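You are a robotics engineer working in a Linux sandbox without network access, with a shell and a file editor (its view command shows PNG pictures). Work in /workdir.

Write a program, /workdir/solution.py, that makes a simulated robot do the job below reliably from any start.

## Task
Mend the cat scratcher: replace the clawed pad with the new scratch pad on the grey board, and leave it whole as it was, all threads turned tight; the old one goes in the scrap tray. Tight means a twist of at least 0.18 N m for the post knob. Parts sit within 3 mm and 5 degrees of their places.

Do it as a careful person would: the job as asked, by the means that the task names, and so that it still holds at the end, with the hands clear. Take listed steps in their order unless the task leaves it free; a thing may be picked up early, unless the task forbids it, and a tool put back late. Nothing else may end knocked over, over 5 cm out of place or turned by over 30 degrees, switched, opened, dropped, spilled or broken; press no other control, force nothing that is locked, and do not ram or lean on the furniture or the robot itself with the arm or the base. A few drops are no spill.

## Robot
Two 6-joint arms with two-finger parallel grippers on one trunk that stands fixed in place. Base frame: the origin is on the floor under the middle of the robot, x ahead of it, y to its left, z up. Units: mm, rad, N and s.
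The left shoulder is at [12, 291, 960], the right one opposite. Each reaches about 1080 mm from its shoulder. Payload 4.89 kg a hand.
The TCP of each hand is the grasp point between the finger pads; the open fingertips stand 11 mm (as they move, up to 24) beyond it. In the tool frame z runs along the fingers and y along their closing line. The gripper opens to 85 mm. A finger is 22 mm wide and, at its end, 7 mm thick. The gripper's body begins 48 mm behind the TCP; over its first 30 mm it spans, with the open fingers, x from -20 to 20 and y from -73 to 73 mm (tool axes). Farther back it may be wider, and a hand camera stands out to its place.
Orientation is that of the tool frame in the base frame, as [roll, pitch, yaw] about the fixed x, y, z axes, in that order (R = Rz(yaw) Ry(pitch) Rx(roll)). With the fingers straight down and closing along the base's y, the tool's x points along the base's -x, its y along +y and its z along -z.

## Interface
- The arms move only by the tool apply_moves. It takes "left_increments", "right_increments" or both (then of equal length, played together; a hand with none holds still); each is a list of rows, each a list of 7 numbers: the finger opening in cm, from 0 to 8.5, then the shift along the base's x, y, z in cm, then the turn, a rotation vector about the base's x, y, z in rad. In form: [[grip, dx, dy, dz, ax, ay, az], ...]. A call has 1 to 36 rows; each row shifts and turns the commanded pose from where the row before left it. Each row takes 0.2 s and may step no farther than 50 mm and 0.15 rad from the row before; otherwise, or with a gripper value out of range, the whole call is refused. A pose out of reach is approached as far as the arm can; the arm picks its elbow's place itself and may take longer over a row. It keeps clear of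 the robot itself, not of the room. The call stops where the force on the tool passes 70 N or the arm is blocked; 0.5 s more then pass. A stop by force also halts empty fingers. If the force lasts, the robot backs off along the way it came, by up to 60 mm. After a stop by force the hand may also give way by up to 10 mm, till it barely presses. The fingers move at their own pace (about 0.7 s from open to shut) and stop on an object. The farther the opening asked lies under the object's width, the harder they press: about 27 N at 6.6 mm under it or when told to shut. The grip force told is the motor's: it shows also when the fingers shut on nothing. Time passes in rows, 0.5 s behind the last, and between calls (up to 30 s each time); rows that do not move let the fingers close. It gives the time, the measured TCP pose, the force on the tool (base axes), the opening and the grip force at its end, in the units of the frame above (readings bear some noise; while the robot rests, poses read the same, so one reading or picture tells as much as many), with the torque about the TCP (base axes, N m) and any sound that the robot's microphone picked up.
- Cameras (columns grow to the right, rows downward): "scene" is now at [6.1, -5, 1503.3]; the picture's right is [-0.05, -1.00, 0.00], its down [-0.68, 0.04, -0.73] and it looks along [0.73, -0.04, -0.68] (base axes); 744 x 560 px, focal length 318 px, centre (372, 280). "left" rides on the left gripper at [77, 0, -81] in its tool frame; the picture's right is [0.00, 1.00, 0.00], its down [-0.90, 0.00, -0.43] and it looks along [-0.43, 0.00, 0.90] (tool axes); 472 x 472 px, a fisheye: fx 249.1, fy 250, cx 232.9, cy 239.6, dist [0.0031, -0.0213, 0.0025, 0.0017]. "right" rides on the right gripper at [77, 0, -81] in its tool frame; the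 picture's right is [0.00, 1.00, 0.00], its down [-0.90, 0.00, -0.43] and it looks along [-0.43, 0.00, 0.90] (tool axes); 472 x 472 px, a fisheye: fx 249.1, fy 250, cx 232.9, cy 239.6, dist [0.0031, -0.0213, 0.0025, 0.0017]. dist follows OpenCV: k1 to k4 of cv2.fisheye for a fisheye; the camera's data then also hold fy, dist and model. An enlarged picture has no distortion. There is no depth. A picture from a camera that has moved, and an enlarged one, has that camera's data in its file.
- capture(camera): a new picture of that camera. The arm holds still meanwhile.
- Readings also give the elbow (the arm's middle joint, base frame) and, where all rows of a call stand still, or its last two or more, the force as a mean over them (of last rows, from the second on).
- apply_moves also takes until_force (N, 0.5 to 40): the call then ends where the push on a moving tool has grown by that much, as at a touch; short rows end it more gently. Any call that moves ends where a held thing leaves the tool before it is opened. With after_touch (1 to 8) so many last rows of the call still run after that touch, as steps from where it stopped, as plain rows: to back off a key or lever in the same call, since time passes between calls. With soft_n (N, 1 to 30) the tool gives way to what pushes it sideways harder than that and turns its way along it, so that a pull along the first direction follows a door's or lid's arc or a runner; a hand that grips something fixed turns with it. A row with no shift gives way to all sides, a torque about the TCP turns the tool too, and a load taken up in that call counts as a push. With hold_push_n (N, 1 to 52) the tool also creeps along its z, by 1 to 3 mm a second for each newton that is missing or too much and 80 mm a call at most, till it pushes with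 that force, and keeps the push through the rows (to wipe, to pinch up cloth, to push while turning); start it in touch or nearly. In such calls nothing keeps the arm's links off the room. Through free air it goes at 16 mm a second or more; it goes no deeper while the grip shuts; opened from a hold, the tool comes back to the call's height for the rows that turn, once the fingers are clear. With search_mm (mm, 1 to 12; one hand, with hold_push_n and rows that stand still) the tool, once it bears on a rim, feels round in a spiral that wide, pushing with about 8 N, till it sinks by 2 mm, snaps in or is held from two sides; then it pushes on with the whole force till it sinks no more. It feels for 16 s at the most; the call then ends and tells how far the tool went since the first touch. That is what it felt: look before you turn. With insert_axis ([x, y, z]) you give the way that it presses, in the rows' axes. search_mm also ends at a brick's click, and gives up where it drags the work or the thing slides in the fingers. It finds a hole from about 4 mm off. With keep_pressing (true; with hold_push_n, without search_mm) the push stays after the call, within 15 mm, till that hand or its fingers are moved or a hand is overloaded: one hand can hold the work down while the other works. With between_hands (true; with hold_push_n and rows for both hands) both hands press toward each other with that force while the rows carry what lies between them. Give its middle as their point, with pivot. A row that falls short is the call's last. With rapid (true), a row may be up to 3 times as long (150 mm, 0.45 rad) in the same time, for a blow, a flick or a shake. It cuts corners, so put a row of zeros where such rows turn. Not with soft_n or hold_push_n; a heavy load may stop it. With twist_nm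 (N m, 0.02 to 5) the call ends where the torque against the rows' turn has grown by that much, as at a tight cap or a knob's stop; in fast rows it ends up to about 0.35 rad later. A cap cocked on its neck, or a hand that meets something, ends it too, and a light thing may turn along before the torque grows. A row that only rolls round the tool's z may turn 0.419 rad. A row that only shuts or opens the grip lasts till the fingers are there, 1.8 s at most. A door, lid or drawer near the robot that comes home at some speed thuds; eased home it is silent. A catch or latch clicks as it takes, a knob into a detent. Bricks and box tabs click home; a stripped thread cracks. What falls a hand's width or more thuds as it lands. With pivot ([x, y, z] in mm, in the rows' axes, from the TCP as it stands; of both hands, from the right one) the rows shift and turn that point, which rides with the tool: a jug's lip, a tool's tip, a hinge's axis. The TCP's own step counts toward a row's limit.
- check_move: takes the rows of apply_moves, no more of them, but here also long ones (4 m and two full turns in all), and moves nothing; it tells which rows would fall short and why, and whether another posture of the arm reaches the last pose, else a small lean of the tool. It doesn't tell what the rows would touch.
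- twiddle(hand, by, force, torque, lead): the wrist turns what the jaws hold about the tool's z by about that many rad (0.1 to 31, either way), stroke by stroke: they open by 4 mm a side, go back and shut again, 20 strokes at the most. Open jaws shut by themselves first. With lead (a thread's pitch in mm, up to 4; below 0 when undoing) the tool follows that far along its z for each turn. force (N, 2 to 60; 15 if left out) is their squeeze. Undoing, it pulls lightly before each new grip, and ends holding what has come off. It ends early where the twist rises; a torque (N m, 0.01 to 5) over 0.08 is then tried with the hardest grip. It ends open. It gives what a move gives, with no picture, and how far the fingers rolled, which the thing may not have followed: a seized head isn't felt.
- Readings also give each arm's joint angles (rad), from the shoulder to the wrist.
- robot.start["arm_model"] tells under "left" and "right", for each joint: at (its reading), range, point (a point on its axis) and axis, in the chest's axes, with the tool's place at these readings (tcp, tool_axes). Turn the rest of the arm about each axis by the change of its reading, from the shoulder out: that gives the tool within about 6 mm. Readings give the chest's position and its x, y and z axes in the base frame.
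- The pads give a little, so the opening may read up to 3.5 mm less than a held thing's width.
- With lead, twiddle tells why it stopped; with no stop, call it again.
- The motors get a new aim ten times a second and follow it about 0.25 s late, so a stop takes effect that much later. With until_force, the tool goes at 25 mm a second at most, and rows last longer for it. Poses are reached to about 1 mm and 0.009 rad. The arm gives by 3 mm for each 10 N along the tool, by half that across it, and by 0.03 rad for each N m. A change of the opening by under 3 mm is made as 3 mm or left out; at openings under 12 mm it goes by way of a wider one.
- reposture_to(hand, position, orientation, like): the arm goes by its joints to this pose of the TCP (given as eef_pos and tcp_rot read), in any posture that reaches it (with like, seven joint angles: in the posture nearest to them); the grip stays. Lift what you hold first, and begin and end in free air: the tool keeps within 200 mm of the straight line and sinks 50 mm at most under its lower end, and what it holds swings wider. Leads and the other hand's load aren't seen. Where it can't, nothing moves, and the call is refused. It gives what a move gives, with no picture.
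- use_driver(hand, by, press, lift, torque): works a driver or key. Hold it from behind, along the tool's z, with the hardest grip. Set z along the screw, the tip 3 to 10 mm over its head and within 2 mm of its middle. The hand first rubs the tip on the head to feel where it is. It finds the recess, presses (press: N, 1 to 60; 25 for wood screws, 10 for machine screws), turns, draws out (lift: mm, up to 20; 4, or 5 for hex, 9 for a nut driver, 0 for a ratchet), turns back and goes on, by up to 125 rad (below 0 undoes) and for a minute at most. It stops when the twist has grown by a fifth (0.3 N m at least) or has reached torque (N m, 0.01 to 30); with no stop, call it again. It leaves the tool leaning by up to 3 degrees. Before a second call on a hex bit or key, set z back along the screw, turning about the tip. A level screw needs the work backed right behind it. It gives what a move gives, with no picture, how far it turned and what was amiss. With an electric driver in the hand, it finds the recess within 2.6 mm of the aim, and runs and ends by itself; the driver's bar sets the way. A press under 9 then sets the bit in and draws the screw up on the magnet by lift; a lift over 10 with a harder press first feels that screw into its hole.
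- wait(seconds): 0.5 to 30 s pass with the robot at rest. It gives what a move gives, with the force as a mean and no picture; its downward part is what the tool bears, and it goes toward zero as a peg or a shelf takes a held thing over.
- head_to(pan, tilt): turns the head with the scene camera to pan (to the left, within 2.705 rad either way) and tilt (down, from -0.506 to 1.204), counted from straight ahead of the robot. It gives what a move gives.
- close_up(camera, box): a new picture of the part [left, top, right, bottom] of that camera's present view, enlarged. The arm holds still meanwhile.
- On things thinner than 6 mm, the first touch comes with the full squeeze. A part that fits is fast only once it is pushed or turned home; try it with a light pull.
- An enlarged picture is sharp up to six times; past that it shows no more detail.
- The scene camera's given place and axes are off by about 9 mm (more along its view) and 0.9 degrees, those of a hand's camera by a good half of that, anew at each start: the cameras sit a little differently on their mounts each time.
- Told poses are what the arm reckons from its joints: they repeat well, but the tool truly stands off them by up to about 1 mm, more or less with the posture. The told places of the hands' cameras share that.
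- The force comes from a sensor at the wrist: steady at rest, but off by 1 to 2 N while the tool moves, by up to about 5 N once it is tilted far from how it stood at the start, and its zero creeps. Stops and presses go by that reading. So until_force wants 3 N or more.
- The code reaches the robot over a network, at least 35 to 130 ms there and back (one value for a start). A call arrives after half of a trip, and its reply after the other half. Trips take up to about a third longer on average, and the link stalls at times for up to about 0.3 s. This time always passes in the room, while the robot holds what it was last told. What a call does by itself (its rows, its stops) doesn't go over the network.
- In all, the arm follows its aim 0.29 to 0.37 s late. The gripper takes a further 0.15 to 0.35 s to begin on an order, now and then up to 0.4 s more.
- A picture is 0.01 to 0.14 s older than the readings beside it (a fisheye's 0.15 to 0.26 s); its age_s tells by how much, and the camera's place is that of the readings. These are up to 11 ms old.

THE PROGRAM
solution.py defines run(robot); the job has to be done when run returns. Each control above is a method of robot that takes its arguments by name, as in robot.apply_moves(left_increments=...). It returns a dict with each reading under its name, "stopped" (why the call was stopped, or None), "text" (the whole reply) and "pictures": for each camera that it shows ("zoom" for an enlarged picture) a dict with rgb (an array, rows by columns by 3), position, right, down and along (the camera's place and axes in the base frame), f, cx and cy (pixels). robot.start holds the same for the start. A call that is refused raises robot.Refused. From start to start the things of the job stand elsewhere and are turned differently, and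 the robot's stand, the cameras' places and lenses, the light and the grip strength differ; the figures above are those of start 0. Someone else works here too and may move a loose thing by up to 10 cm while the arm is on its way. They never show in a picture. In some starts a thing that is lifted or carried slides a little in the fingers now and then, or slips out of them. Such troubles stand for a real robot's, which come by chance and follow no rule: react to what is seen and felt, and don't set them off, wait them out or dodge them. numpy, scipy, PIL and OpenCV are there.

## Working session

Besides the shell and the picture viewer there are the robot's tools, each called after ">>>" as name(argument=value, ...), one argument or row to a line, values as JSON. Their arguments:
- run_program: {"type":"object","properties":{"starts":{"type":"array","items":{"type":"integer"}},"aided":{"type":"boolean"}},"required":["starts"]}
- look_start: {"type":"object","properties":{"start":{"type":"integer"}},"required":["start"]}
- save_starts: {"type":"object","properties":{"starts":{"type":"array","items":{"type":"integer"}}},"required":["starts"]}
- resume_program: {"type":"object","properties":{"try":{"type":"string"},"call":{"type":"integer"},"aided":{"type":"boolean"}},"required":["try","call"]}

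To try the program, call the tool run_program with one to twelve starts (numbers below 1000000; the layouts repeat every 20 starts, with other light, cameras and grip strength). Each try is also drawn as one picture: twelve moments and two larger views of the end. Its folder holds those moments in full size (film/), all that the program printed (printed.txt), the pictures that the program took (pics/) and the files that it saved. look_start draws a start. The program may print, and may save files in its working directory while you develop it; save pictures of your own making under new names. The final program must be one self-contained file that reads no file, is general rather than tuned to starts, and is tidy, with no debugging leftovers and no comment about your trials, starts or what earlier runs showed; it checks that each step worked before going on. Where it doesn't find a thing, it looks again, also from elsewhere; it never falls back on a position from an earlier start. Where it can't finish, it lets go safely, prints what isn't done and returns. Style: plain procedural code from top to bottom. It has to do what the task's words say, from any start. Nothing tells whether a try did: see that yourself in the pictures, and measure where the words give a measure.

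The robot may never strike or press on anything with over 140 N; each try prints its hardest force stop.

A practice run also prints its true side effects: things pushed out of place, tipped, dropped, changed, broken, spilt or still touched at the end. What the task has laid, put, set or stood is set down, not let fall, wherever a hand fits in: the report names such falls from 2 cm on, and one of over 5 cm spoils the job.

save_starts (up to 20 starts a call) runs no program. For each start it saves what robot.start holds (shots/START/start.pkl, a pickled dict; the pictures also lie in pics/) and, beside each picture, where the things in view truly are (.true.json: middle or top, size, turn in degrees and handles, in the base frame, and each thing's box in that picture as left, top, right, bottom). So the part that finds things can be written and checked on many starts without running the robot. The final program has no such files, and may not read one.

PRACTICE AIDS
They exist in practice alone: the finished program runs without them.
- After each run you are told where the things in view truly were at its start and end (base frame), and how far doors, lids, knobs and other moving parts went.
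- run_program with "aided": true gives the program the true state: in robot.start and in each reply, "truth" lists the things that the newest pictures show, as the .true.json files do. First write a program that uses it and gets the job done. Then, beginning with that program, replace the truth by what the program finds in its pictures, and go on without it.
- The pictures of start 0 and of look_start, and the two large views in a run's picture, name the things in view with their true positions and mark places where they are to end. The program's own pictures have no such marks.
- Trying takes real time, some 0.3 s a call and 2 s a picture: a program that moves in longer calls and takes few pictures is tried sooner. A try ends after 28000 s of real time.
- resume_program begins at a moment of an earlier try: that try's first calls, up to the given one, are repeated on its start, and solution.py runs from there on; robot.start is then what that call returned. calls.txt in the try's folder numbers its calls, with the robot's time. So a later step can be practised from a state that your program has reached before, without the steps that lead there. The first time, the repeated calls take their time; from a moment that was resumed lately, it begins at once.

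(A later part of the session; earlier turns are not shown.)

View /workdir/v/a.png

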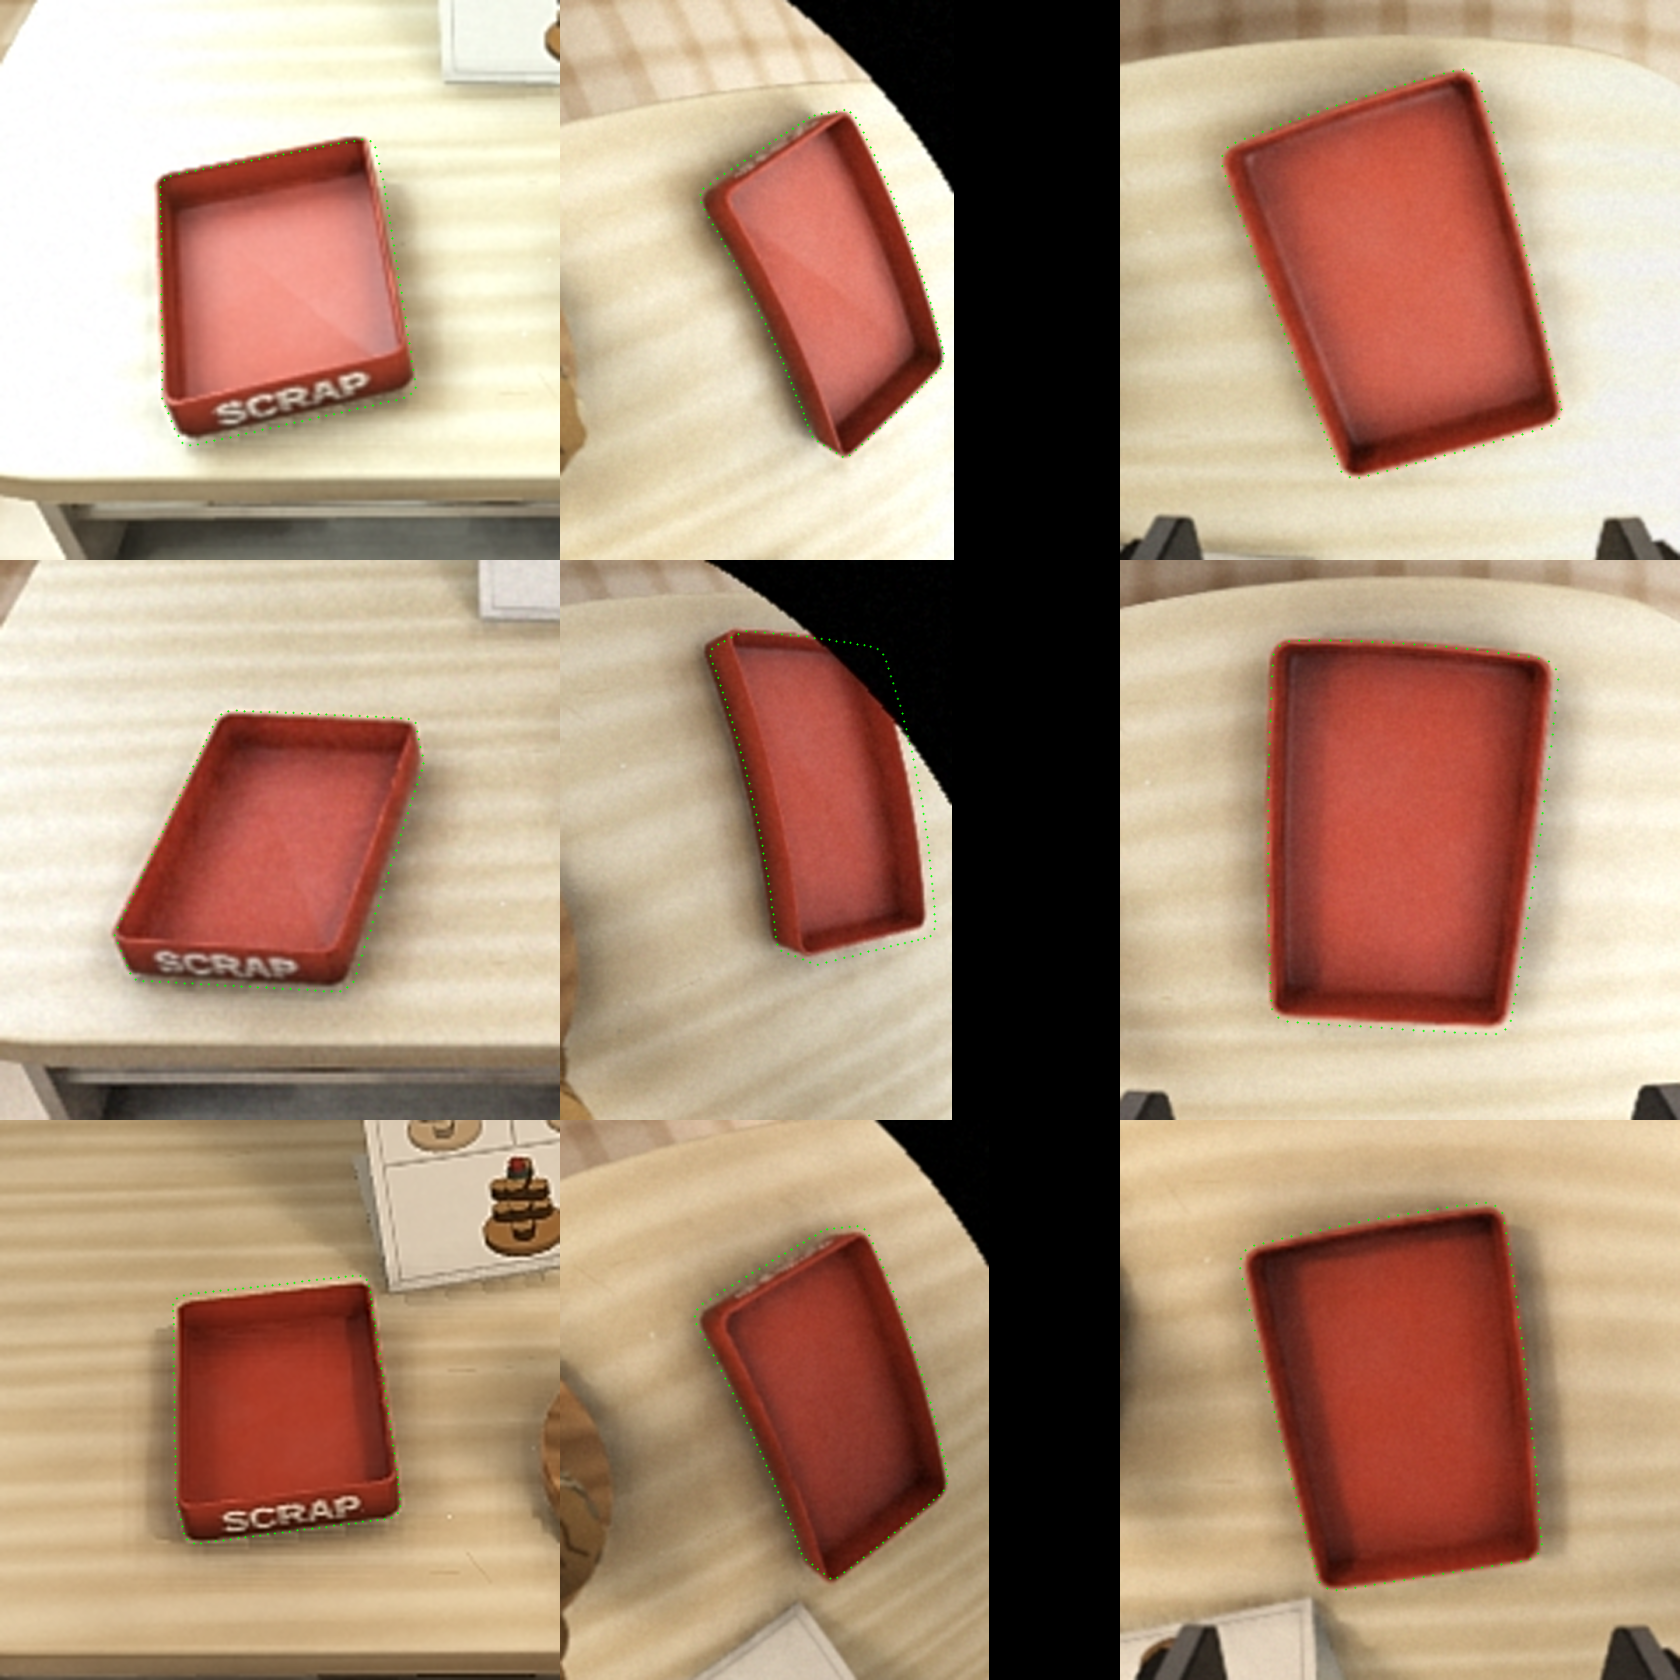

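```bash
cd /workdir; ls; wc -l core.py; cat core.py
```

```text
aided.py
body.py
core.py
data.py
fix.pkl
lib0.py
mont.py
pics
pr.sh
reach.py
runs
shots
solution.py
start0
t1.py
t10.py
t11.py
t2.py
t3.py
t4.py
t5.py
t6.py
t7.py
t8.py
t9.py
tv.py
v
vis.py
1090 core.py
"""Mends the cat scratcher: takes it apart down to the clawed pad, puts that pad in the scrap
tray, fits the new one and builds the scratcher up again as it was.

Lengths are in mm, angles in rad. A thing's pose is [x, y, z, yaw, roll, pitch] of the middle of
its underside. A hand's own axes are: x the way its camera looks, y the closing line, z up the arm.
"""
from types import SimpleNamespace

import cv2
import numpy as np
from scipy.ndimage import gaussian_filter1d
from scipy.optimize import least_squares
from scipy.spatial.transform import Rotation

# The robot.
SIDE = {"left": 1, "right": -1}
TOOL_TO_HAND = Rotation.from_euler("xyz", [np.pi, 0, np.pi])
UP = np.array([0.0, 0.0, 1.0])
SHUT_FINGERTIPS = 24.0
ROLL_RANGE = 2.8

# The scratcher. job.post is the knob's seat, on the post's axis.
BASE_RADIUS = 105.0
SEAT_HEIGHT = 194.0
THREAD_PITCH = 1.25
THREAD_LENGTH = 8.0
TIGHT_TWIST = 0.30

job = SimpleNamespace()


class Retry(Exception):
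    """The step in hand did not work and has to begin again with a fresh look."""


class GiveUp(Exception):
    """The job cannot be finished."""


# ---------------------------------------------------------------- shapes

def solid(profile, half=(0, 0)):
    """Points on rings of (radius, height), drawn apart by half into a rounded box."""
    angle = (np.arange(72) + 0.5) * np.pi / 36
    ring = np.c_[np.cos(angle), np.sin(angle)]
    return np.vstack([np.c_[r * ring + np.sign(ring) * half, np.full(72, z)] for r, z in profile])


KNOB_SHAPE = [(solid([(19, 0), (19, 22), (10, 30.7)]), "red")]
CAP_SHAPE = KNOB_SHAPE + [(solid([(26, -14), (26, 0)]), "teal")]
COLLAR_SHAPE = [(solid([(26, 0), (26, 14)]), "teal")]
PAD_SHAPE = [(solid([(27, 0), (27, 30)], (48, 0)), "tan"), (solid([(12.75, 30)]), "hole")]
STUD_SHAPE = [(solid([(4, -1), (4, 13.3), (3.4, 14)]), "steel")]
TRAY_SHAPE = [(solid([(10, 0), (10, 35)], (95, 60)), "red")]


def new_thing(name, shape, grip=(0, 0, 0), roughness=1.0):
    """A thing to find and move. grip is where the TCP holds it, from the middle of its underside."""
    length, width, height = shape[0][0].max(0)
    radius = min(width, 27)
    return SimpleNamespace(name=name, shape=shape, colour=shape[0][1], grip=np.array(grip, float),
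                           roughness=roughness, radius=radius, height=height, is_round=length < width + 1,
                           half=np.array([length, width]) - radius, pose=None, on_post=False,
                           seat=None, yaw=0.0, beneath=0.0)


def new_pad(name):
    return new_thing(name, PAD_SHAPE, (35, 0, 26))


def wrap(angle, period=2 * np.pi):
    return (angle + period / 2) % period - period / 2


def about_z(yaw):
    return Rotation.from_rotvec(yaw * UP)


def upright(position, yaw=0.0):
    return np.array([*position, yaw, 0, 0], float)


def turn_of(pose):
    return Rotation.from_rotvec([pose[4], pose[5], 0]) * about_z(pose[3])


def placed(points, pose):
    return turn_of(pose).apply(points) + pose[:3]


def apart(a, b):
    """Level distance."""
    return np.linalg.norm(np.asarray(a)[..., :2] - np.asarray(b)[..., :2], axis=-1)


def gap_to(points, thing, pose):
    """Level distance of points from a thing's outline, below zero within it."""
    local = (points[..., :2] - pose[:2]) @ about_z(pose[3]).as_matrix()[:2, :2]
    return np.linalg.norm(np.maximum(np.abs(local) - thing.half, 0), axis=-1) - thing.radius


# ---------------------------------------------------------------- pictures

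def view_of(picture):
    return SimpleNamespace(
        rgb=np.asarray(picture["rgb"], np.float32), eye=np.array(picture["position"], float),
        axes=np.array([picture["right"], picture["down"], picture["along"]], float),
        focal=np.array([picture["f"], picture.get("fy", picture["f"])]),
        middle=np.array([picture["cx"], picture["cy"]]),
        fisheye=picture["dist"] if picture.get("model") == "fisheye" else None)


def corrected(view, error):
    """The view with its camera shifted and turned by error, given in the camera's axes."""
    view = SimpleNamespace(**vars(view))
    view.eye = view.eye + error[:3] @ view.axes
    view.axes = Rotation.from_rotvec(error[3:]).as_matrix() @ view.axes
    return view


def project(view, points):
    local = (np.asarray(points, float) - view.eye) @ view.axes.T
    aside = np.hypot(local[..., 0], local[..., 1]) + 1e-9
    angle = np.arctan2(aside, local[..., 2])
    if view.fisheye is None:
        spread = np.tan(np.minimum(angle, 1.5))
    else:
        spread = angle * (1 + sum(k * angle ** (2 * i + 2) for i, k in enumerate(view.fisheye)))
    return view.middle + view.focal * local[..., :2] * (spread / aside)[..., None]


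def ray_through(view, pixel):
    offset = (pixel - view.middle) / view.focal
    spread = np.linalg.norm(offset) + 1e-9
    ray = np.r_[offset, 1 if view.fisheye is None else spread / np.tan(spread)] @ view.axes
    return ray / np.linalg.norm(ray)


def colours_at(view, pixels):
    pixels = pixels.astype(np.float32)
    return cv2.remap(view.rgb, pixels[..., 0], pixels[..., 1], cv2.INTER_LINEAR)


def tint(rgb, colour):
    """How much of a colour there is, whatever the brightness."""
    r, g, b = np.moveaxis(np.log(rgb + 12), -1, 0)
    return {"red": r - g, "teal": g - r, "tan": g - b, "warm": r - b, "steel": -np.hypot(r - g, g - b)}[colour]


def plan_view(view, centre, radius, cell):
    """A level grid of points round centre, and the colours seen at them."""
    steps = np.arange(-radius, radius + cell / 2, cell)
    grid = np.stack(np.meshgrid(centre[0] + steps, centre[1] + steps, centre[2], indexing="ij"), -1)[:, :, 0]
    return grid, colours_at(view, project(view, grid))


def outline(view, cloud, pose):
    """Points spread along a convex solid's outline, their pixels and the outward normals there."""
    world = placed(cloud, pose)
    rays = world - view.eye
    ahead = rays.mean(0) / np.linalg.norm(rays.mean(0))
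    flat = rays @ np.linalg.svd(ahead[None])[2][1:].T / (rays @ ahead)[:, None]
    hull = cv2.convexHull(np.float32(1000 * flat), returnPoints=False)[:, 0]
    hull = np.append(hull, hull[0])
    run = np.r_[0, np.cumsum(np.linalg.norm(np.diff(project(view, world[hull]), axis=0), axis=1) + 1e-6)]
    marks = np.linspace(0, run[-1], 120, endpoint=False)
    points = np.stack([np.interp(marks, run, cloud[hull, k]) for k in range(3)], 1)
    pixels = project(view, placed(points, pose))
    along = np.roll(pixels, -1, 0) - np.roll(pixels, 1, 0)
    normals = along[:, ::-1] * [1, -1] / (np.linalg.norm(along, axis=1)[:, None] + 1e-9)
    return points, pixels, normals * np.sign(np.sum(normals * (pixels - pixels.mean(0))))


def edges(view, cloud, colour, pose, reach):
    """For each outline point, the best edge of the right colour within reach pixels, and its weight."""
    points, pixels, normals = outline(view, cloud, pose)
    count = int(2 * reach) + 3
    steps = np.arange(-count - 8, count + 9) / 2
    strips = colours_at(view, pixels[:, None] + steps[:, None] * normals[:, None])
    soft = gaussian_filter1d(strips, 2, axis=1)
    inner, outer = soft[:, 2:-14], soft[:, 14:-2]
    strength = np.linalg.norm(gaussian_filter1d(strips, 2, axis=1, order=1), axis=2)[:, 8:-8]
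    strength /= soft.mean((1, 2))[:, None] + 20
    if colour in ("tan", "hole"):
        strength *= np.clip((tint(inner if colour == "tan" else outer, "warm") - 0.25) / 0.2, 0, 1)
    else:
        strength *= np.clip((tint(inner, colour) - tint(outer, colour)) / 0.25, 0, 1)
    best = np.clip(np.argmax(strength * np.exp(-2 * (steps[8:-8] / count) ** 2), axis=1), 1, 2 * count - 1)
    before, peak, after = (strength[np.arange(len(best)), best + k] for k in (-1, 0, 1))
    shift = steps[8 + best] + 0.25 * np.clip((after - before) / np.maximum(2 * peak - before - after, 1e-9), -2, 2)
    inside = np.all((pixels > 4) & (pixels < np.array(view.rgb.shape[1::-1]) - 5), axis=1)
    return points, pixels + shift[:, None] * normals, normals, np.clip(peak / 0.03 - 0.15, 0, 1) * inside


def fit(view, shape, guess, leeway, reach, roughness=1.0, hidden=None):
    """Fits a shape's outline to the picture's edges. leeway tells how far each figure of the pose
    may be off. Returns the pose and the share of the outline that the edges bear out."""
    guess, leeway = np.array(guess, float), np.array(leeway, float)
    free = leeway > 0
    pose = guess.copy()
    scale = view.focal[0] / np.linalg.norm(guess[:3] + shape[0][0].mean(0) - view.eye)
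    for span in np.maximum([reach, reach, reach / 2, reach / 4, 0], roughness) * scale:
        found = [edges(view, cloud, colour, pose, span) for cloud, colour in shape]
        points, pixels, normals, weights = (np.concatenate(column) for column in zip(*found))
        shown = np.ones(len(points), bool) if hidden is None else ~hidden(placed(points, pose))
        weights = weights * shown

        def gaps(change):
            pose[free] = guess[free] + change * leeway[free]
            return np.sum((project(view, placed(points, pose)) - pixels) * normals, axis=1)

        def cost(change):
            misses = gaps(change) / max(span / 5, 0.5)
            return np.r_[np.sign(misses) * np.sqrt(weights * np.log1p(misses ** 2)), change]

        left = gaps(least_squares(cost, (pose - guess)[free] / leeway[free], max_nfev=12).x)
    return pose, np.sum(weights * (np.abs(left) < max(0.5 * roughness * scale, 1))) / max(shown.sum(), 1)


def best_fit(fits):
    return max(fits, key=lambda result: result[1])


def spot_cap(view):
    """The knob's seat, from the largest red blob on a teal one that has their shape; else None."""
    redness = tint(cv2.GaussianBlur(view.rgb, (0, 0), 1), "red")
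    redness -= np.median(redness)
    teal = cv2.dilate(np.uint8(redness < -0.3), np.ones((7, 7), np.uint8))
    count, labels, stats, middles = cv2.connectedComponentsWithStats(np.uint8(redness > 0.4))
    for blob in sorted(range(1, count), key=lambda i: -stats[i, cv2.CC_STAT_AREA])[:12]:
        area = stats[blob, cv2.CC_STAT_AREA]
        if area > 30 and teal[labels == blob].mean() > 0.02:
            guess = view.eye + ray_through(view, middles[blob]) * view.focal[0] * np.sqrt(1400 / area) - 14 * UP
            pose, support = fit(view, CAP_SHAPE, upright(guess), [40, 40, 40, 0, 0, 0], 10)
            if support > 0.5 and pose[2] > 300:
                return pose[:3]
    return None


def likely_poses(view, thing, centre, radius):
    """Where, within radius and at centre's height, a patch has the thing's colour and outline."""
    size = np.linalg.norm(thing.half) + thing.radius + 15
    grid, rgb = plan_view(view, centre + 0.7 * thing.height * UP, radius + size, 3)
    steps = np.arange(-(size // 3), size // 3 + 1) * 3
    patch = np.stack(np.meshgrid(steps, steps, indexing="ij"), -1)
    yaws = [0] if thing.is_round else np.arange(24) * np.pi / 24
    shade, scores = tint(rgb, thing.colour), []
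    for yaw in yaws:
        gap = gap_to(patch, thing, upright([0, 0, 0], yaw))
        within, around = gap < -2, (gap > 3) & (gap < 14)
        scores.append(cv2.filter2D(shade, -1, within / within.sum() - around / around.sum()))
    score = np.max(scores, axis=0) * (apart(grid, centre) < radius)
    poses = []
    while len(poses) < 10 and score.max() > 0.06:
        peak = np.unravel_index(np.argmax(score), score.shape)
        poses.append(upright([*grid[peak][:2], centre[2]], yaws[np.argmax([s[peak] for s in scores])]))
        score[apart(grid, grid[peak]) < 55] = 0
    return poses


def is_clawed(view, pose):
    """Whether the top of the pad at pose is crossed by dark scratches."""
    grid = np.stack(np.meshgrid(np.arange(-62, 63), np.arange(-16, 17), 30.0, indexing="ij"), -1)[:, :, 0]
    light = colours_at(view, project(view, placed(grid.reshape(-1, 3), pose)).reshape(125, 33, 2)).sum(2) + 30
    light = cv2.GaussianBlur(light, (0, 0), 0.7)
    scratched = light < 0.86 * cv2.morphologyEx(light, cv2.MORPH_CLOSE, np.ones((7, 1)))
    return max(scratched[:34].mean(), scratched[-34:].mean()) > 0.06


def map_bare_table(view):
    """Notes for each point of the table round the scratcher how far it is from any edge or thing."""
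    grid, rgb = plan_view(view, [*job.post[:2], job.table], 700, 4)
    rgb = cv2.GaussianBlur(rgb, (0, 0), 1)
    looks = np.dstack([np.log(rgb.sum(2) + 30), tint(rgb, "red"), tint(rgb, "warm")])
    close = apart(grid, job.post) < 2 * BASE_RADIUS
    table = np.median(looks[close & (looks[..., 0] >= np.median(looks[close, 0]))], axis=0)
    bare = np.all(np.abs(looks - table) < [0.5, 0.1, 0.3], axis=2) & (np.hypot(*np.gradient(looks[..., 0])) < 0.07)
    labels = cv2.connectedComponents(np.uint8(bare), connectivity=4)[1]
    bare &= np.isin(labels, np.flatnonzero(np.bincount(labels[bare & close], minlength=1) > 100))
    bare[4:] &= bare[:-4].copy()  # The table's front face looks like its top.
    job.grid = grid
    job.room = 4 * cv2.distanceTransform(np.pad(np.uint8(bare), 1), cv2.DIST_L2, 5)[1:-1, 1:-1]


# ---------------------------------------------------------------- arms

def hand_pose(hand):
    turn = Rotation.from_euler("xyz", job.reading[hand + "_tcp_rot"]) * TOOL_TO_HAND
    return np.array(job.reading[hand + "_eef_pos"], float), turn


def shoulder(hand):
    return np.array(job.reading["chest position"]) + [60, 420 * SIDE[hand], 0]


def spare_reach(hand, position):
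    """How much farther than this a hand that points down could go."""
    rise = position[2] + 242 - shoulder(hand)[2]
    return np.hypot(np.sqrt(816 ** 2 - rise ** 2) + 100, 133) - apart(position, shoulder(hand))


def within_reach(hand, position):
    """The position, drawn toward the shoulder as far as need be."""
    inward = (shoulder(hand) - position) * [1, 1, 0] / apart(position, shoulder(hand))
    return position + inward * max(0, 8 - spare_reach(hand, position))


def easy_yaw(hand, position):
    """The hand's yaw with the last joint in the middle of its range."""
    x, y, _ = position[:3] - shoulder(hand)
    return np.arctan2(y, x) + SIDE[hand] * np.arcsin(133 / np.hypot(x, y))


def yaw_and_lean(hand, position, turn):
    x, y, _ = turn.apply([0, 1, 0])
    middle = easy_yaw(hand, position)
    yaw = middle + wrap(np.arctan2(-x, y) - middle)
    return yaw, (turn * about_z(-yaw)).as_rotvec()


def play(hand, steps, **options):
    """Plays (shift, turn) steps. Returns whether they were cut short; raises Retry if a load is lost."""
    rows = [[float(v) for v in (job.opening[hand] / 10, *np.divide(shift, 10), *turn)] for shift, turn in steps]
    for first in range(0, len(rows), 36):
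        job.reading = job.robot.apply_moves(**{hand + "_increments": rows[first:first + 36]}, **options)
        stopped = bool(job.reading["stopped"])
        if stopped:
            break
< truncated lines 359-750 >
...urn goal[:3] - turn.apply(in_hand[:3]), turn


def let_go(hand):
    opening, job.held = 2 * job.held.radius + 18, None
    set_fingers(hand, opening)


def lower_onto(hand, goal, yaw):
    """Sets the held thing down from just over the goal. Returns whether it came to rest there."""
    thing = job.held
    position, turn = hand_pose_for(goal, yaw, pose_in_hand(hand))
    above = np.r_[position[:2], hand_pose(hand)[0][2]]
    move(hand, above, turn)
    touched = move(hand, position - 12 * UP, step=3, until_force=4)
    if not touched or hand_pose(hand)[0][2] > position[2] + 8:
        move(hand, above)
        return False
    let_go(hand)
    thing.pose, thing.on_post = upright(goal[:3], yaw), False
    job.opening[hand] = 2 * thing.radius + 18
    move_to_height(hand, position[2] + 85, step=20)
    if not seek(look(hand), thing, goal, 60):
        raise Retry(f"the {thing.name} is not where it was put")
    return True


def park(hand, spot=None):
    """Sets the held thing down on a bare spot of the table."""
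    thing = job.held
    for _ in range(3):
        spot = choose_spot(thing, [hand]) if spot is None else spot
        yaw = grip_yaw(hand, thing, spot)[0]
        fly(hand, spot[:3] + about_z(yaw).apply(thing.grip) + 35 * UP, about_z(yaw))
        if lower_onto(hand, spot, yaw):
            return
        job.kept_free.append(spot)
        spot = None
    raise GiveUp(f"the {thing.name} cannot be set down")


def scrap(hand):
    """Lays the held pad in the scrap tray."""
    pad, tray = job.held, job.tray
    for side in (1, -1, 1, -1):
        yaw = grip_yaw(hand, pad, tray.pose)[0]
        aside = about_z(yaw).apply([0, 190, 0])
        aside *= side * np.sign(aside[:2] @ (job.post - tray.pose[:3])[:2])
        fly(hand, within_reach(hand, np.r_[tray.pose[:2], job.clear] + aside), about_z(yaw))
        if not seek(look(hand), tray, tray.pose, 160):
            continue
        goal = upright([*tray.pose[:2], job.table + 4], tray.pose[3])
        yaw = grip_yaw(hand, pad, goal)[0]
        fly(hand, goal[:3] + about_z(yaw).apply(pad.grip) + 55 * UP, about_z(yaw))
        pose, support = refit(look(hand), tray, tray.pose)
        if support > 0.4 and apart(pose, goal) < 10 and lower_onto(hand, goal, yaw):
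            if not seek(look(hand), tray, goal, 60) or apart(tray.pose, pad.pose) > 25:
                raise Retry("the clawed pad does not lie in the tray")
            return
    park(hand)
    locate(tray)
    raise Retry("the tray is not where it was")


def put_on_post(hand):
    """Lowers the held thing over the post onto its seat and checks how it sits."""
    thing = job.held
    for _ in range(4):
        yaw = grip_yaw(hand, thing, upright(job.post, thing.yaw))[0]
        above = np.r_[job.post[:2], job.clear] + about_z(yaw).apply(thing.grip * [1, 0, 0])
        sides = [above + about_z(yaw).apply([0, side * (55 if thing.is_round else 80), 0]) for side in (-1, 1)]
        fly(hand, within_reach(hand, max(sides, key=lambda side: spare_reach(hand, side))), about_z(yaw))
        if not sight_stud(hand):
            find_post(hand)
            continue
        position, turn = hand_pose_for(np.r_[job.post[:2], thing.seat], yaw, pose_in_hand(hand))
        move(hand, np.r_[position[:2], job.clear], turn)
        position, turn = hand_pose_for(np.r_[job.post[:2], thing.seat], yaw, pose_in_hand(hand))
        settle_at(hand, position + (job.post[2] + 22 - thing.seat) * UP, turn)
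        move_to_height(hand, position[2] - 6, step=2 if thing is job.knob else 3, until_force=7)
        if hand_pose(hand)[0][2] > position[2] + 3.5:
            play(hand, still(5), hold_push_n=8, search_mm=4)
            move_to_height(hand, position[2] - 6, step=2, until_force=3)
        if hand_pose(hand)[0][2] < position[2] + 3.5:
            break
        move_to_height(hand, job.clear, step=8)
    else:
        park(hand)
        raise Retry(f"the {thing.name} does not go onto the post")
    let_go(hand)
    thing.pose, thing.on_post = upright([*job.post[:2], thing.seat], yaw), True
    move_to_height(hand, job.clear, step=20)
    view = study_post(hand, thing)
    if not thing.on_post:
        raise Retry(f"the {thing.name} is not on the post")
    if not thing.is_round:
        follow_scratcher(yaw_beneath(view, thing) - thing.beneath)
        if abs(wrap(thing.pose[3] - thing.yaw, np.pi)) > np.radians(2):
            raise Retry(f"the {thing.name} sits askew")


def follow_scratcher(turned):
    """Turns the pads' places along with the scratcher if that has been shifted since they were noted."""
    if apart(job.post, job.noted_post) > 8:
        for pad in job.things:
            if pad.shape is PAD_SHAPE:
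                pad.yaw, pad.beneath = pad.yaw + turned, pad.beneath + turned
    job.noted_post = job.post


def find_again(thing):
    """Finds a thing whose place is in doubt: on the post if it was near there, else loose."""
    if job.held:
        park(job.hand)
        return
    if hand_pose(job.hand)[0][2] < job.clear - 3:
        move(job.hand, within_reach(job.hand, np.r_[hand_pose(job.hand)[0][:2], job.clear]), step=20)
    here = hand_pose(job.hand)[0]
    if thing.on_post or apart(here, job.post) < 60:
        study_post(job.main, thing)
    if not thing.on_post:
        locate(thing)


def deliver(thing, put, goal=None):
    """Takes a thing and has put set it down. If no hand reaches both it and the goal, it changes
    hands by way of the table. Whatever goes wrong, the thing is found again and taken anew."""
    for attempt in range(7):
        try:
            if attempt or thing.pose is None:
                find_again(thing)
            for _ in range(2):
                hands = [h for h in sorted(SIDE, key=lambda h: h != job.main) if reaches(h, thing, thing.pose)]
                direct = [h for h in hands if goal is None or reaches(h, thing, goal())]
                if not hands:
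                    raise GiveUp(f"the {thing.name} is out of reach")
                take((direct or hands)[0], thing)
                if direct:
                    put(direct[0])
                    return
                job.kept_free = []
                park(hands[0], choose_spot(thing, SIDE))
        except Retry as trouble:
            print(f"Trying again: {trouble}.")
    raise GiveUp(f"the {thing.name} could not be moved")


def fit_back(thing):
    deliver(thing, put_on_post, lambda: upright(job.post, thing.yaw))


# ---------------------------------------------------------------- the knob

def straddle_knob(hand, yaw):
    """Brings the open fingers round the knob on its stud. Returns how far it stands over its seat."""
    knob = job.knob
    for _ in range(4):
        job.opening[hand] = 2 * knob.radius + 20
        grip_point = knob.pose[:3] + knob.grip
        if np.linalg.norm(hand_pose(hand)[0] - grip_point) > 6:
            fly(hand, np.r_[grip_point[:2], job.clear], about_z(easy_yaw(hand, job.post)))
            if move(hand, grip_point, step=5, until_force=6):
                move_to_height(hand, job.clear)
        roll_to(hand, yaw)
        pose, support = fit(look(hand, knob.pose[:3] + 15 * UP, 42), knob.shape, knob.pose, [4, 4, 2, 0, 0, 0], 5)
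        if support > 0.6 and np.linalg.norm(hand_pose(hand)[0] - pose[:3] - knob.grip) < 6:
            knob.pose, job.post = pose, np.r_[pose[:2], job.post[2]]
            if apart(hand_pose(hand)[0], pose) > 0.4 or abs(hand_pose(hand)[0][2] - grip_point[2]) > 1.5:
                settle_at(hand, pose[:3] + knob.grip, about_z(yaw))
            return pose[2] - job.post[2]
        job.opening[hand] = 85
        fly(hand, within_reach(hand, job.post + 130 * UP), about_z(easy_yaw(hand, job.post)))
        seat = spot_cap(look(hand))
        if seat is not None:
            knob.pose[:2] = seat[:2]
            job.post = np.r_[seat[:2], job.post[2]]
    raise GiveUp("the knob is not to be seen on the post")


def grip_knob(hand, press):
    """Shuts the fingers on the knob and bears down by press mm, which keeps the base from spinning."""
    set_fingers(hand, 2 * job.knob.radius - 14)
    if job.reading[hand + "_grip_width"] < 2 * job.knob.radius - 7:
        raise Retry("the fingers missed the knob")
    if press:
        play(hand, [(-press * UP, 0 * UP)])


def turn_knob(hand, angle, step, **options):
    """Turns the gripped knob along its thread; above zero undoes it."""
    count = int(abs(angle) / step) + 1
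    return play(hand, [(UP * THREAD_PITCH * angle / count / (2 * np.pi), UP * angle / count)] * count, **options)


def release_knob(hand):
    set_fingers(hand, 2 * job.knob.radius + 20)


def unscrew_knob():
    """Undoes the knob stroke by stroke till a light pull brings it off, and parks it."""
    hand, knob = job.main, job.knob
    knob.pose, knob.on_post = upright(job.post), True
    for stroke in range(16):
        start = easy_yaw(hand, job.post) - ROLL_RANGE
        rise = straddle_knob(hand, start)
        if stroke == 0:
            job.seated = rise
            grip_knob(hand, 3)
            turn_knob(hand, 0.6, 0.1)
            play(hand, [(3 * UP, 0 * UP)])
            turn_knob(hand, 2 * ROLL_RANGE - 0.6, 0.4)
        else:
            grip_knob(hand, 0)
            turn_knob(hand, 2 * ROLL_RANGE, 0.4)
        height = hand_pose(hand)[0][2]
        if rise - job.seated > THREAD_LENGTH - 1.5:
            if not move_to_height(hand, height + 10, step=1, until_force=3):
                break
            move_to_height(hand, height)
        release_knob(hand)
        knob.pose[2] += 1
    else:
        raise GiveUp("the knob does not come off its thread")
    job.held = knob
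    try:
        move_to_height(hand, job.clear, step=10)
        park(hand)
    except Retry as trouble:
        print(f"Trying again: {trouble}.")
        find_again(knob)
        if knob.on_post:
            deliver(knob, park)


def screw_knob_down():
    """Runs the knob down its thread, slowly near the seat, till it bears."""
    hand, knob = job.main, job.knob
    for _ in range(20):
        gap = straddle_knob(hand, easy_yaw(hand, job.post) + ROLL_RANGE) - job.seated
        quick = np.clip((gap - 0.9) / THREAD_PITCH * 2 * np.pi, 0, 2 * ROLL_RANGE)
        grip_knob(hand, 2.5)
        bears = quick > 0.1 and turn_knob(hand, -quick, 0.4, twist_nm=0.15)
        if not bears and quick < 2 * ROLL_RANGE - 0.1:
            bears = turn_knob(hand, quick - 2 * ROLL_RANGE, 0.12, twist_nm=0.12)
        release_knob(hand)
        knob.pose[2] -= 0.5 if bears else 1
        if bears and twist_tight(hand):
            return
    raise GiveUp("the knob does not go tight")


def twist_tight(hand):
    """Tightens the knob in small steps, reading the twist at rest. Returns whether it is tight."""
    gap = straddle_knob(hand, easy_yaw(hand, job.post) + 1.0) - job.seated
    if gap > 2:
        return False
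    zero = job.reading[hand + "_moment"][2]
    grip_knob(hand, 3)
    twists = []
    for _ in range(40):
        play(hand, [(0 * UP, -0.04 * UP)] + still(1))
        twists.append(abs(job.reading[hand + "_moment"][2] - zero))
        firm = len(twists) > 1 and min(twists[-2:]) > TIGHT_TWIST
        slipping = len(twists) > 7 and np.mean(twists[-8:]) > 0.23 and np.mean(twists[-4:]) < np.mean(twists[-8:-4]) + 0.01
        if firm or slipping:
            break
    release_knob(hand)
    return firm or slipping


# ---------------------------------------------------------------- the job

def prepare(robot):
    vars(job).clear()
    job.robot, job.reading = robot, robot.start
    job.hand, job.held, job.clear, job.kept_free = "left", None, 0, []
    job.opening = {hand: 85 for hand in SIDE}
    job.whole = {camera: view_of(picture) for camera, picture in robot.start["pictures"].items()}
    job.mount = {}
    for hand in SIDE:
        position, turn = hand_pose(hand)
        job.mount[hand] = turn.inv().apply(job.whole[hand].eye - position), turn.inv().apply(job.whole[hand].axes)
    job.knob = new_thing("post knob", KNOB_SHAPE, (0, 0, 26))
    job.collar = new_thing("collar", COLLAR_SHAPE, (0, 0, 24))
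    job.tray = new_thing("scrap tray", TRAY_SHAPE, roughness=5)
    job.new = new_pad("new pad")
    job.things = [job.knob, job.collar, job.tray, job.new]


def with_retries(step, *arguments):
    for _ in range(3):
        try:
            return step(*arguments)
        except Retry as trouble:
            print(f"Trying again: {trouble}.")
            reason = str(trouble)
    raise GiveUp(reason)


def uncover_pad(height):
    """Studies the pad that is uppermost on the post, and notes its place."""
    pad = new_pad("pad")
    pad.seat = height
    for pad.roughness in (1, 4):
        view = study_post(job.main, pad)
        if pad.on_post:
            break
    else:
        raise Retry("no pad is to be seen on the post")
    clawed = is_clawed(view, pad.pose)
    pad.name, pad.roughness = ("clawed pad", 5) if clawed else ("good pad", 1)
    pad.beneath = yaw_beneath(view, pad)
    return pad, clawed


def mend():
    knob, collar, tray, new = job.knob, job.collar, job.tray, job.new
    with_retries(survey)
    for thing in (tray, new):
        if thing.pose is None:
            locate(thing)
    knob.seat, collar.seat = job.post[2] + THREAD_LENGTH, job.post[2] - collar.height
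    if min(spare_reach(hand, np.r_[job.post[:2], job.clear]) for hand in SIDE) < 40:
        job.kept_free = [choose_spot(new_pad("pad"), SIDE)]

    with_retries(unscrew_knob)
    collar.pose, collar.on_post = upright([*job.post[:2], collar.seat]), True
    deliver(collar, park)
    good_pads = []
    for level in range(1, 5):
        pad, clawed = with_retries(uncover_pad, collar.seat - level * new.height)
        if good_pads:
            follow_scratcher(pad.pose[3] - good_pads[-1].beneath)
        job.noted_post, pad.yaw = job.post, pad.pose[3]
        job.things.append(pad)
        if clawed:
            break
        deliver(pad, park)
        good_pads.append(pad)
    else:
        raise GiveUp("no clawed pad was found")
    deliver(pad, scrap, lambda: tray.pose)
    job.to_do.pop(0)

    new.seat, new.yaw, new.beneath = pad.seat, pad.yaw, pad.beneath
    fit_back(new)
    job.to_do.pop(0)
    for thing in good_pads[::-1] + [collar, knob]:
        fit_back(thing)
    job.to_do.pop(0)
    with_retries(screw_knob_down)
    job.to_do.pop(0)


def run(robot):
    prepare(robot)
    job.to_do = ["taking the clawed pad to the scrap tray", "fitting the new pad",
                 "putting the other parts back", "tightening the knob"]
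    try:
        mend()
        print("The scratcher is mended.")
    except (GiveUp, Retry, robot.Refused) as trouble:
        print(f"Stopped: {trouble}. Not done: {', '.join(job.to_do)}.")
    try:
        if job.held:
            park(job.hand)
    except (GiveUp, Retry) as trouble:
        print(f"While setting the load down: {trouble}.")
    if not job.held:
        set_fingers(job.hand, max(job.opening[job.hand], 60))
        go_home(job.hand)
```

```bash
cd /workdir; cat t10.py; cat data.py; cat tv.py; cat mont.py; cat pr.sh
```

```text
import core as C, pickle, time
from core import *
from data import *
from tv import tr
FIX=pickle.load(open('fix.pkl','rb'))
ims=[]
class RB: pass
for r in R11+['009_start1','009_start5']:
    S=load(r);post=FIX[r,'right'][1]
    rb=RB();rb.start=pickle.load(open('shots/0/start.pkl','rb'));prepare(rb)
    sc=view_of(S[0]['pic']);cap=spot_cap(view_of(S[2]['pic'])) if r>'01' else spot_cap(view_of(S[1]['pic']))
    job.post=post;job.table=post[2]-194;job.clear=post[2]+64
    sc.eye+=post-cap;t=time.time();map_bare_table(sc)
    tray=tr(S[1],'scrap');new=tr(S[1],'scratch pad',[780,-300,760])
    f=[seek(sc,th,post,600) for th in(job.tray,job.new)]
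    main=max(SIDE,key=lambda h:spare_reach(h,post))
    print(r,f,(job.tray.pose[:2]-tray['top'][:2]).round(),f[1] and (job.new.pose[:3]-new['centre']+[0,0,15]).round(),main,[round(spare_reach(h,np.r_[post[:2],job.clear])) for h in SIDE],round(time.time()-t,1))
    spots=[]
    if min(spare_reach(hand, np.r_[job.post[:2], job.clear]) for hand in SIDE) < 40:
        try: job.kept_free = [choose_spot(new_pad("pad"), SIDE)];spots.append((job.new,job.kept_free[0],(255,0,255)))
        except GiveUp as e: print('   relay',e)
    top=new_pad('top');job.things.append(top)
    for th in(job.knob,job.collar,top):
        try: th.pose=choose_spot(th,[main]);spots.append((th,th.pose,(0,0,255)))
        except GiveUp as e: print('   ',e)
    g,rgb=plan_view(sc,[*post[:2],job.table],700,4);rgb[job.room==0]*=[.6,.6,1]
    for th,p,c in spots: rgb[gap_to(g,th,p)<0]=c
    ims.append(rgb[::-1,::-1][100:260])
    cl=[]
    for s in S:
        if s['tag'] in('new high','new low') or (s['tag'] in('look scratch pad','look clawed pad','parked clawed pad') and s['pic']['f']<300):
            v=corrected(view_of(s['pic']),FIX[r,s['hand']][0]);t=tr(s,'clawed pad' if 'clawed' in s['tag'] else 'scratch pad',s['read'][s['hand']+'_eef_pos'])
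            cl.append((s['tag'][:8],bool(is_clawed(v,upright(np.array(t['centre'])-[0,0,15],np.radians(t['yaw']))))))
    print('    ',[c for c in cl if c[1] or 'c' in c[0][5:7] and 'cl' in c[0]])
tile(ims,'v/a.png',3,(640,292))
import pickle,cv2,numpy as np,glob
def load(run):
    d=glob.glob(f'/workdir/runs/{run}')[0]
    S=pickle.load(open(d+'/shots.pkl','rb'))
    for s in S:
        a=s['pic']['rgb']
        if a.ndim!=3: s['pic']['rgb']=cv2.imdecode(a,1)
    return S
def tile(ims,out,cols=4,size=400,labels=None):
    rows=(len(ims)+cols-1)//cols
    hs=size if isinstance(size,int) else size[1]; ws=size if isinstance(size,int) else size[0]
    M=np.zeros((rows*hs,cols*ws,3),np.uint8)
    for i,a in enumerate(ims):
        if a.ndim==2: a=np.dstack([a]*3)
        k=min(ws/a.shape[1],hs/a.shape[0]); b=cv2.resize(a.astype(np.uint8),None,fx=k,fy=k,interpolation=cv2.INTER_AREA if k<1 else cv2.INTER_LINEAR)[:hs,:ws].copy()
        if labels: cv2.putText(b,str(labels[i]),(3,14),0,0.5,(0,0,255),1)
        M[i//cols*hs:i//cols*hs+b.shape[0],i%cols*ws:i%cols*ws+b.shape[1]]=b
    cv2.imwrite(out,M[:,:,::-1])
R11=[f'011_start{s}' for s in (15,17,3,9,14,11,22,24,26,33,38,56)]
from vis import *
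from data import *
def show(view,d,k=2):
    im=cv2.resize(np.clip(view['rgb'],0,255).astype(np.uint8),None,fx=k,fy=k,interpolation=cv2.INTER_CUBIC)
    for pix,good,mod in d:
        for p,g,m in zip(pix,good,mod):
            cv2.circle(im,tuple(int(round(v)) for v in ((m+.5)*k-.5)*16),16,(0,255,0) if g>.5 else (255,0,255),-1,cv2.LINE_AA,4)
    return im
def tr(s,name,near=None):
    T=[t for t in s['truth'] or [] if t['name']==name]
    if not T: return None
    return T[0] if near is None else min(T,key=lambda t:np.linalg.norm(np.array(t['centre'])-near))
import sys,glob
from PIL import Image,ImageDraw
def mont(fs,out,cols=4,size=(400,400)):
    rows=(len(fs)+cols-1)//cols
    im=Image.new('RGB',(size[0]*cols,size[1]*rows))
    for i,f in enumerate(fs):
        a=Image.open(f).convert('RGB');a.thumbnail(size);ImageDraw.Draw(a).text((2,2),f.split('/')[-1],fill=(255,255,0))
        im.paste(a,((i%cols)*size[0],(i//cols)*size[1]))
    im.save(out)
if __name__=='__main__':
    d=glob.glob(f'/workdir/runs/{sys.argv[1]}_*')[0]
    fs=[f for f in sorted(glob.glob(d+'/pics/*.png')) if not f.split('/')[-1].startswith('000')]
    a=int(sys.argv[2]) if len(sys.argv)>2 else 0; b=int(sys.argv[3]) if len(sys.argv)>3 else 99
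    print(len(fs)); mont(fs[a:b],'/workdir/v/a.png')
#!/bin/bash
grep -v "^     \[\"stopped in" /workdir/runs/$1*/printed.txt | sed 's/the force on the tool changed by.*got//' | grep -v "^ t " | cut -c1-${2:-300}
```

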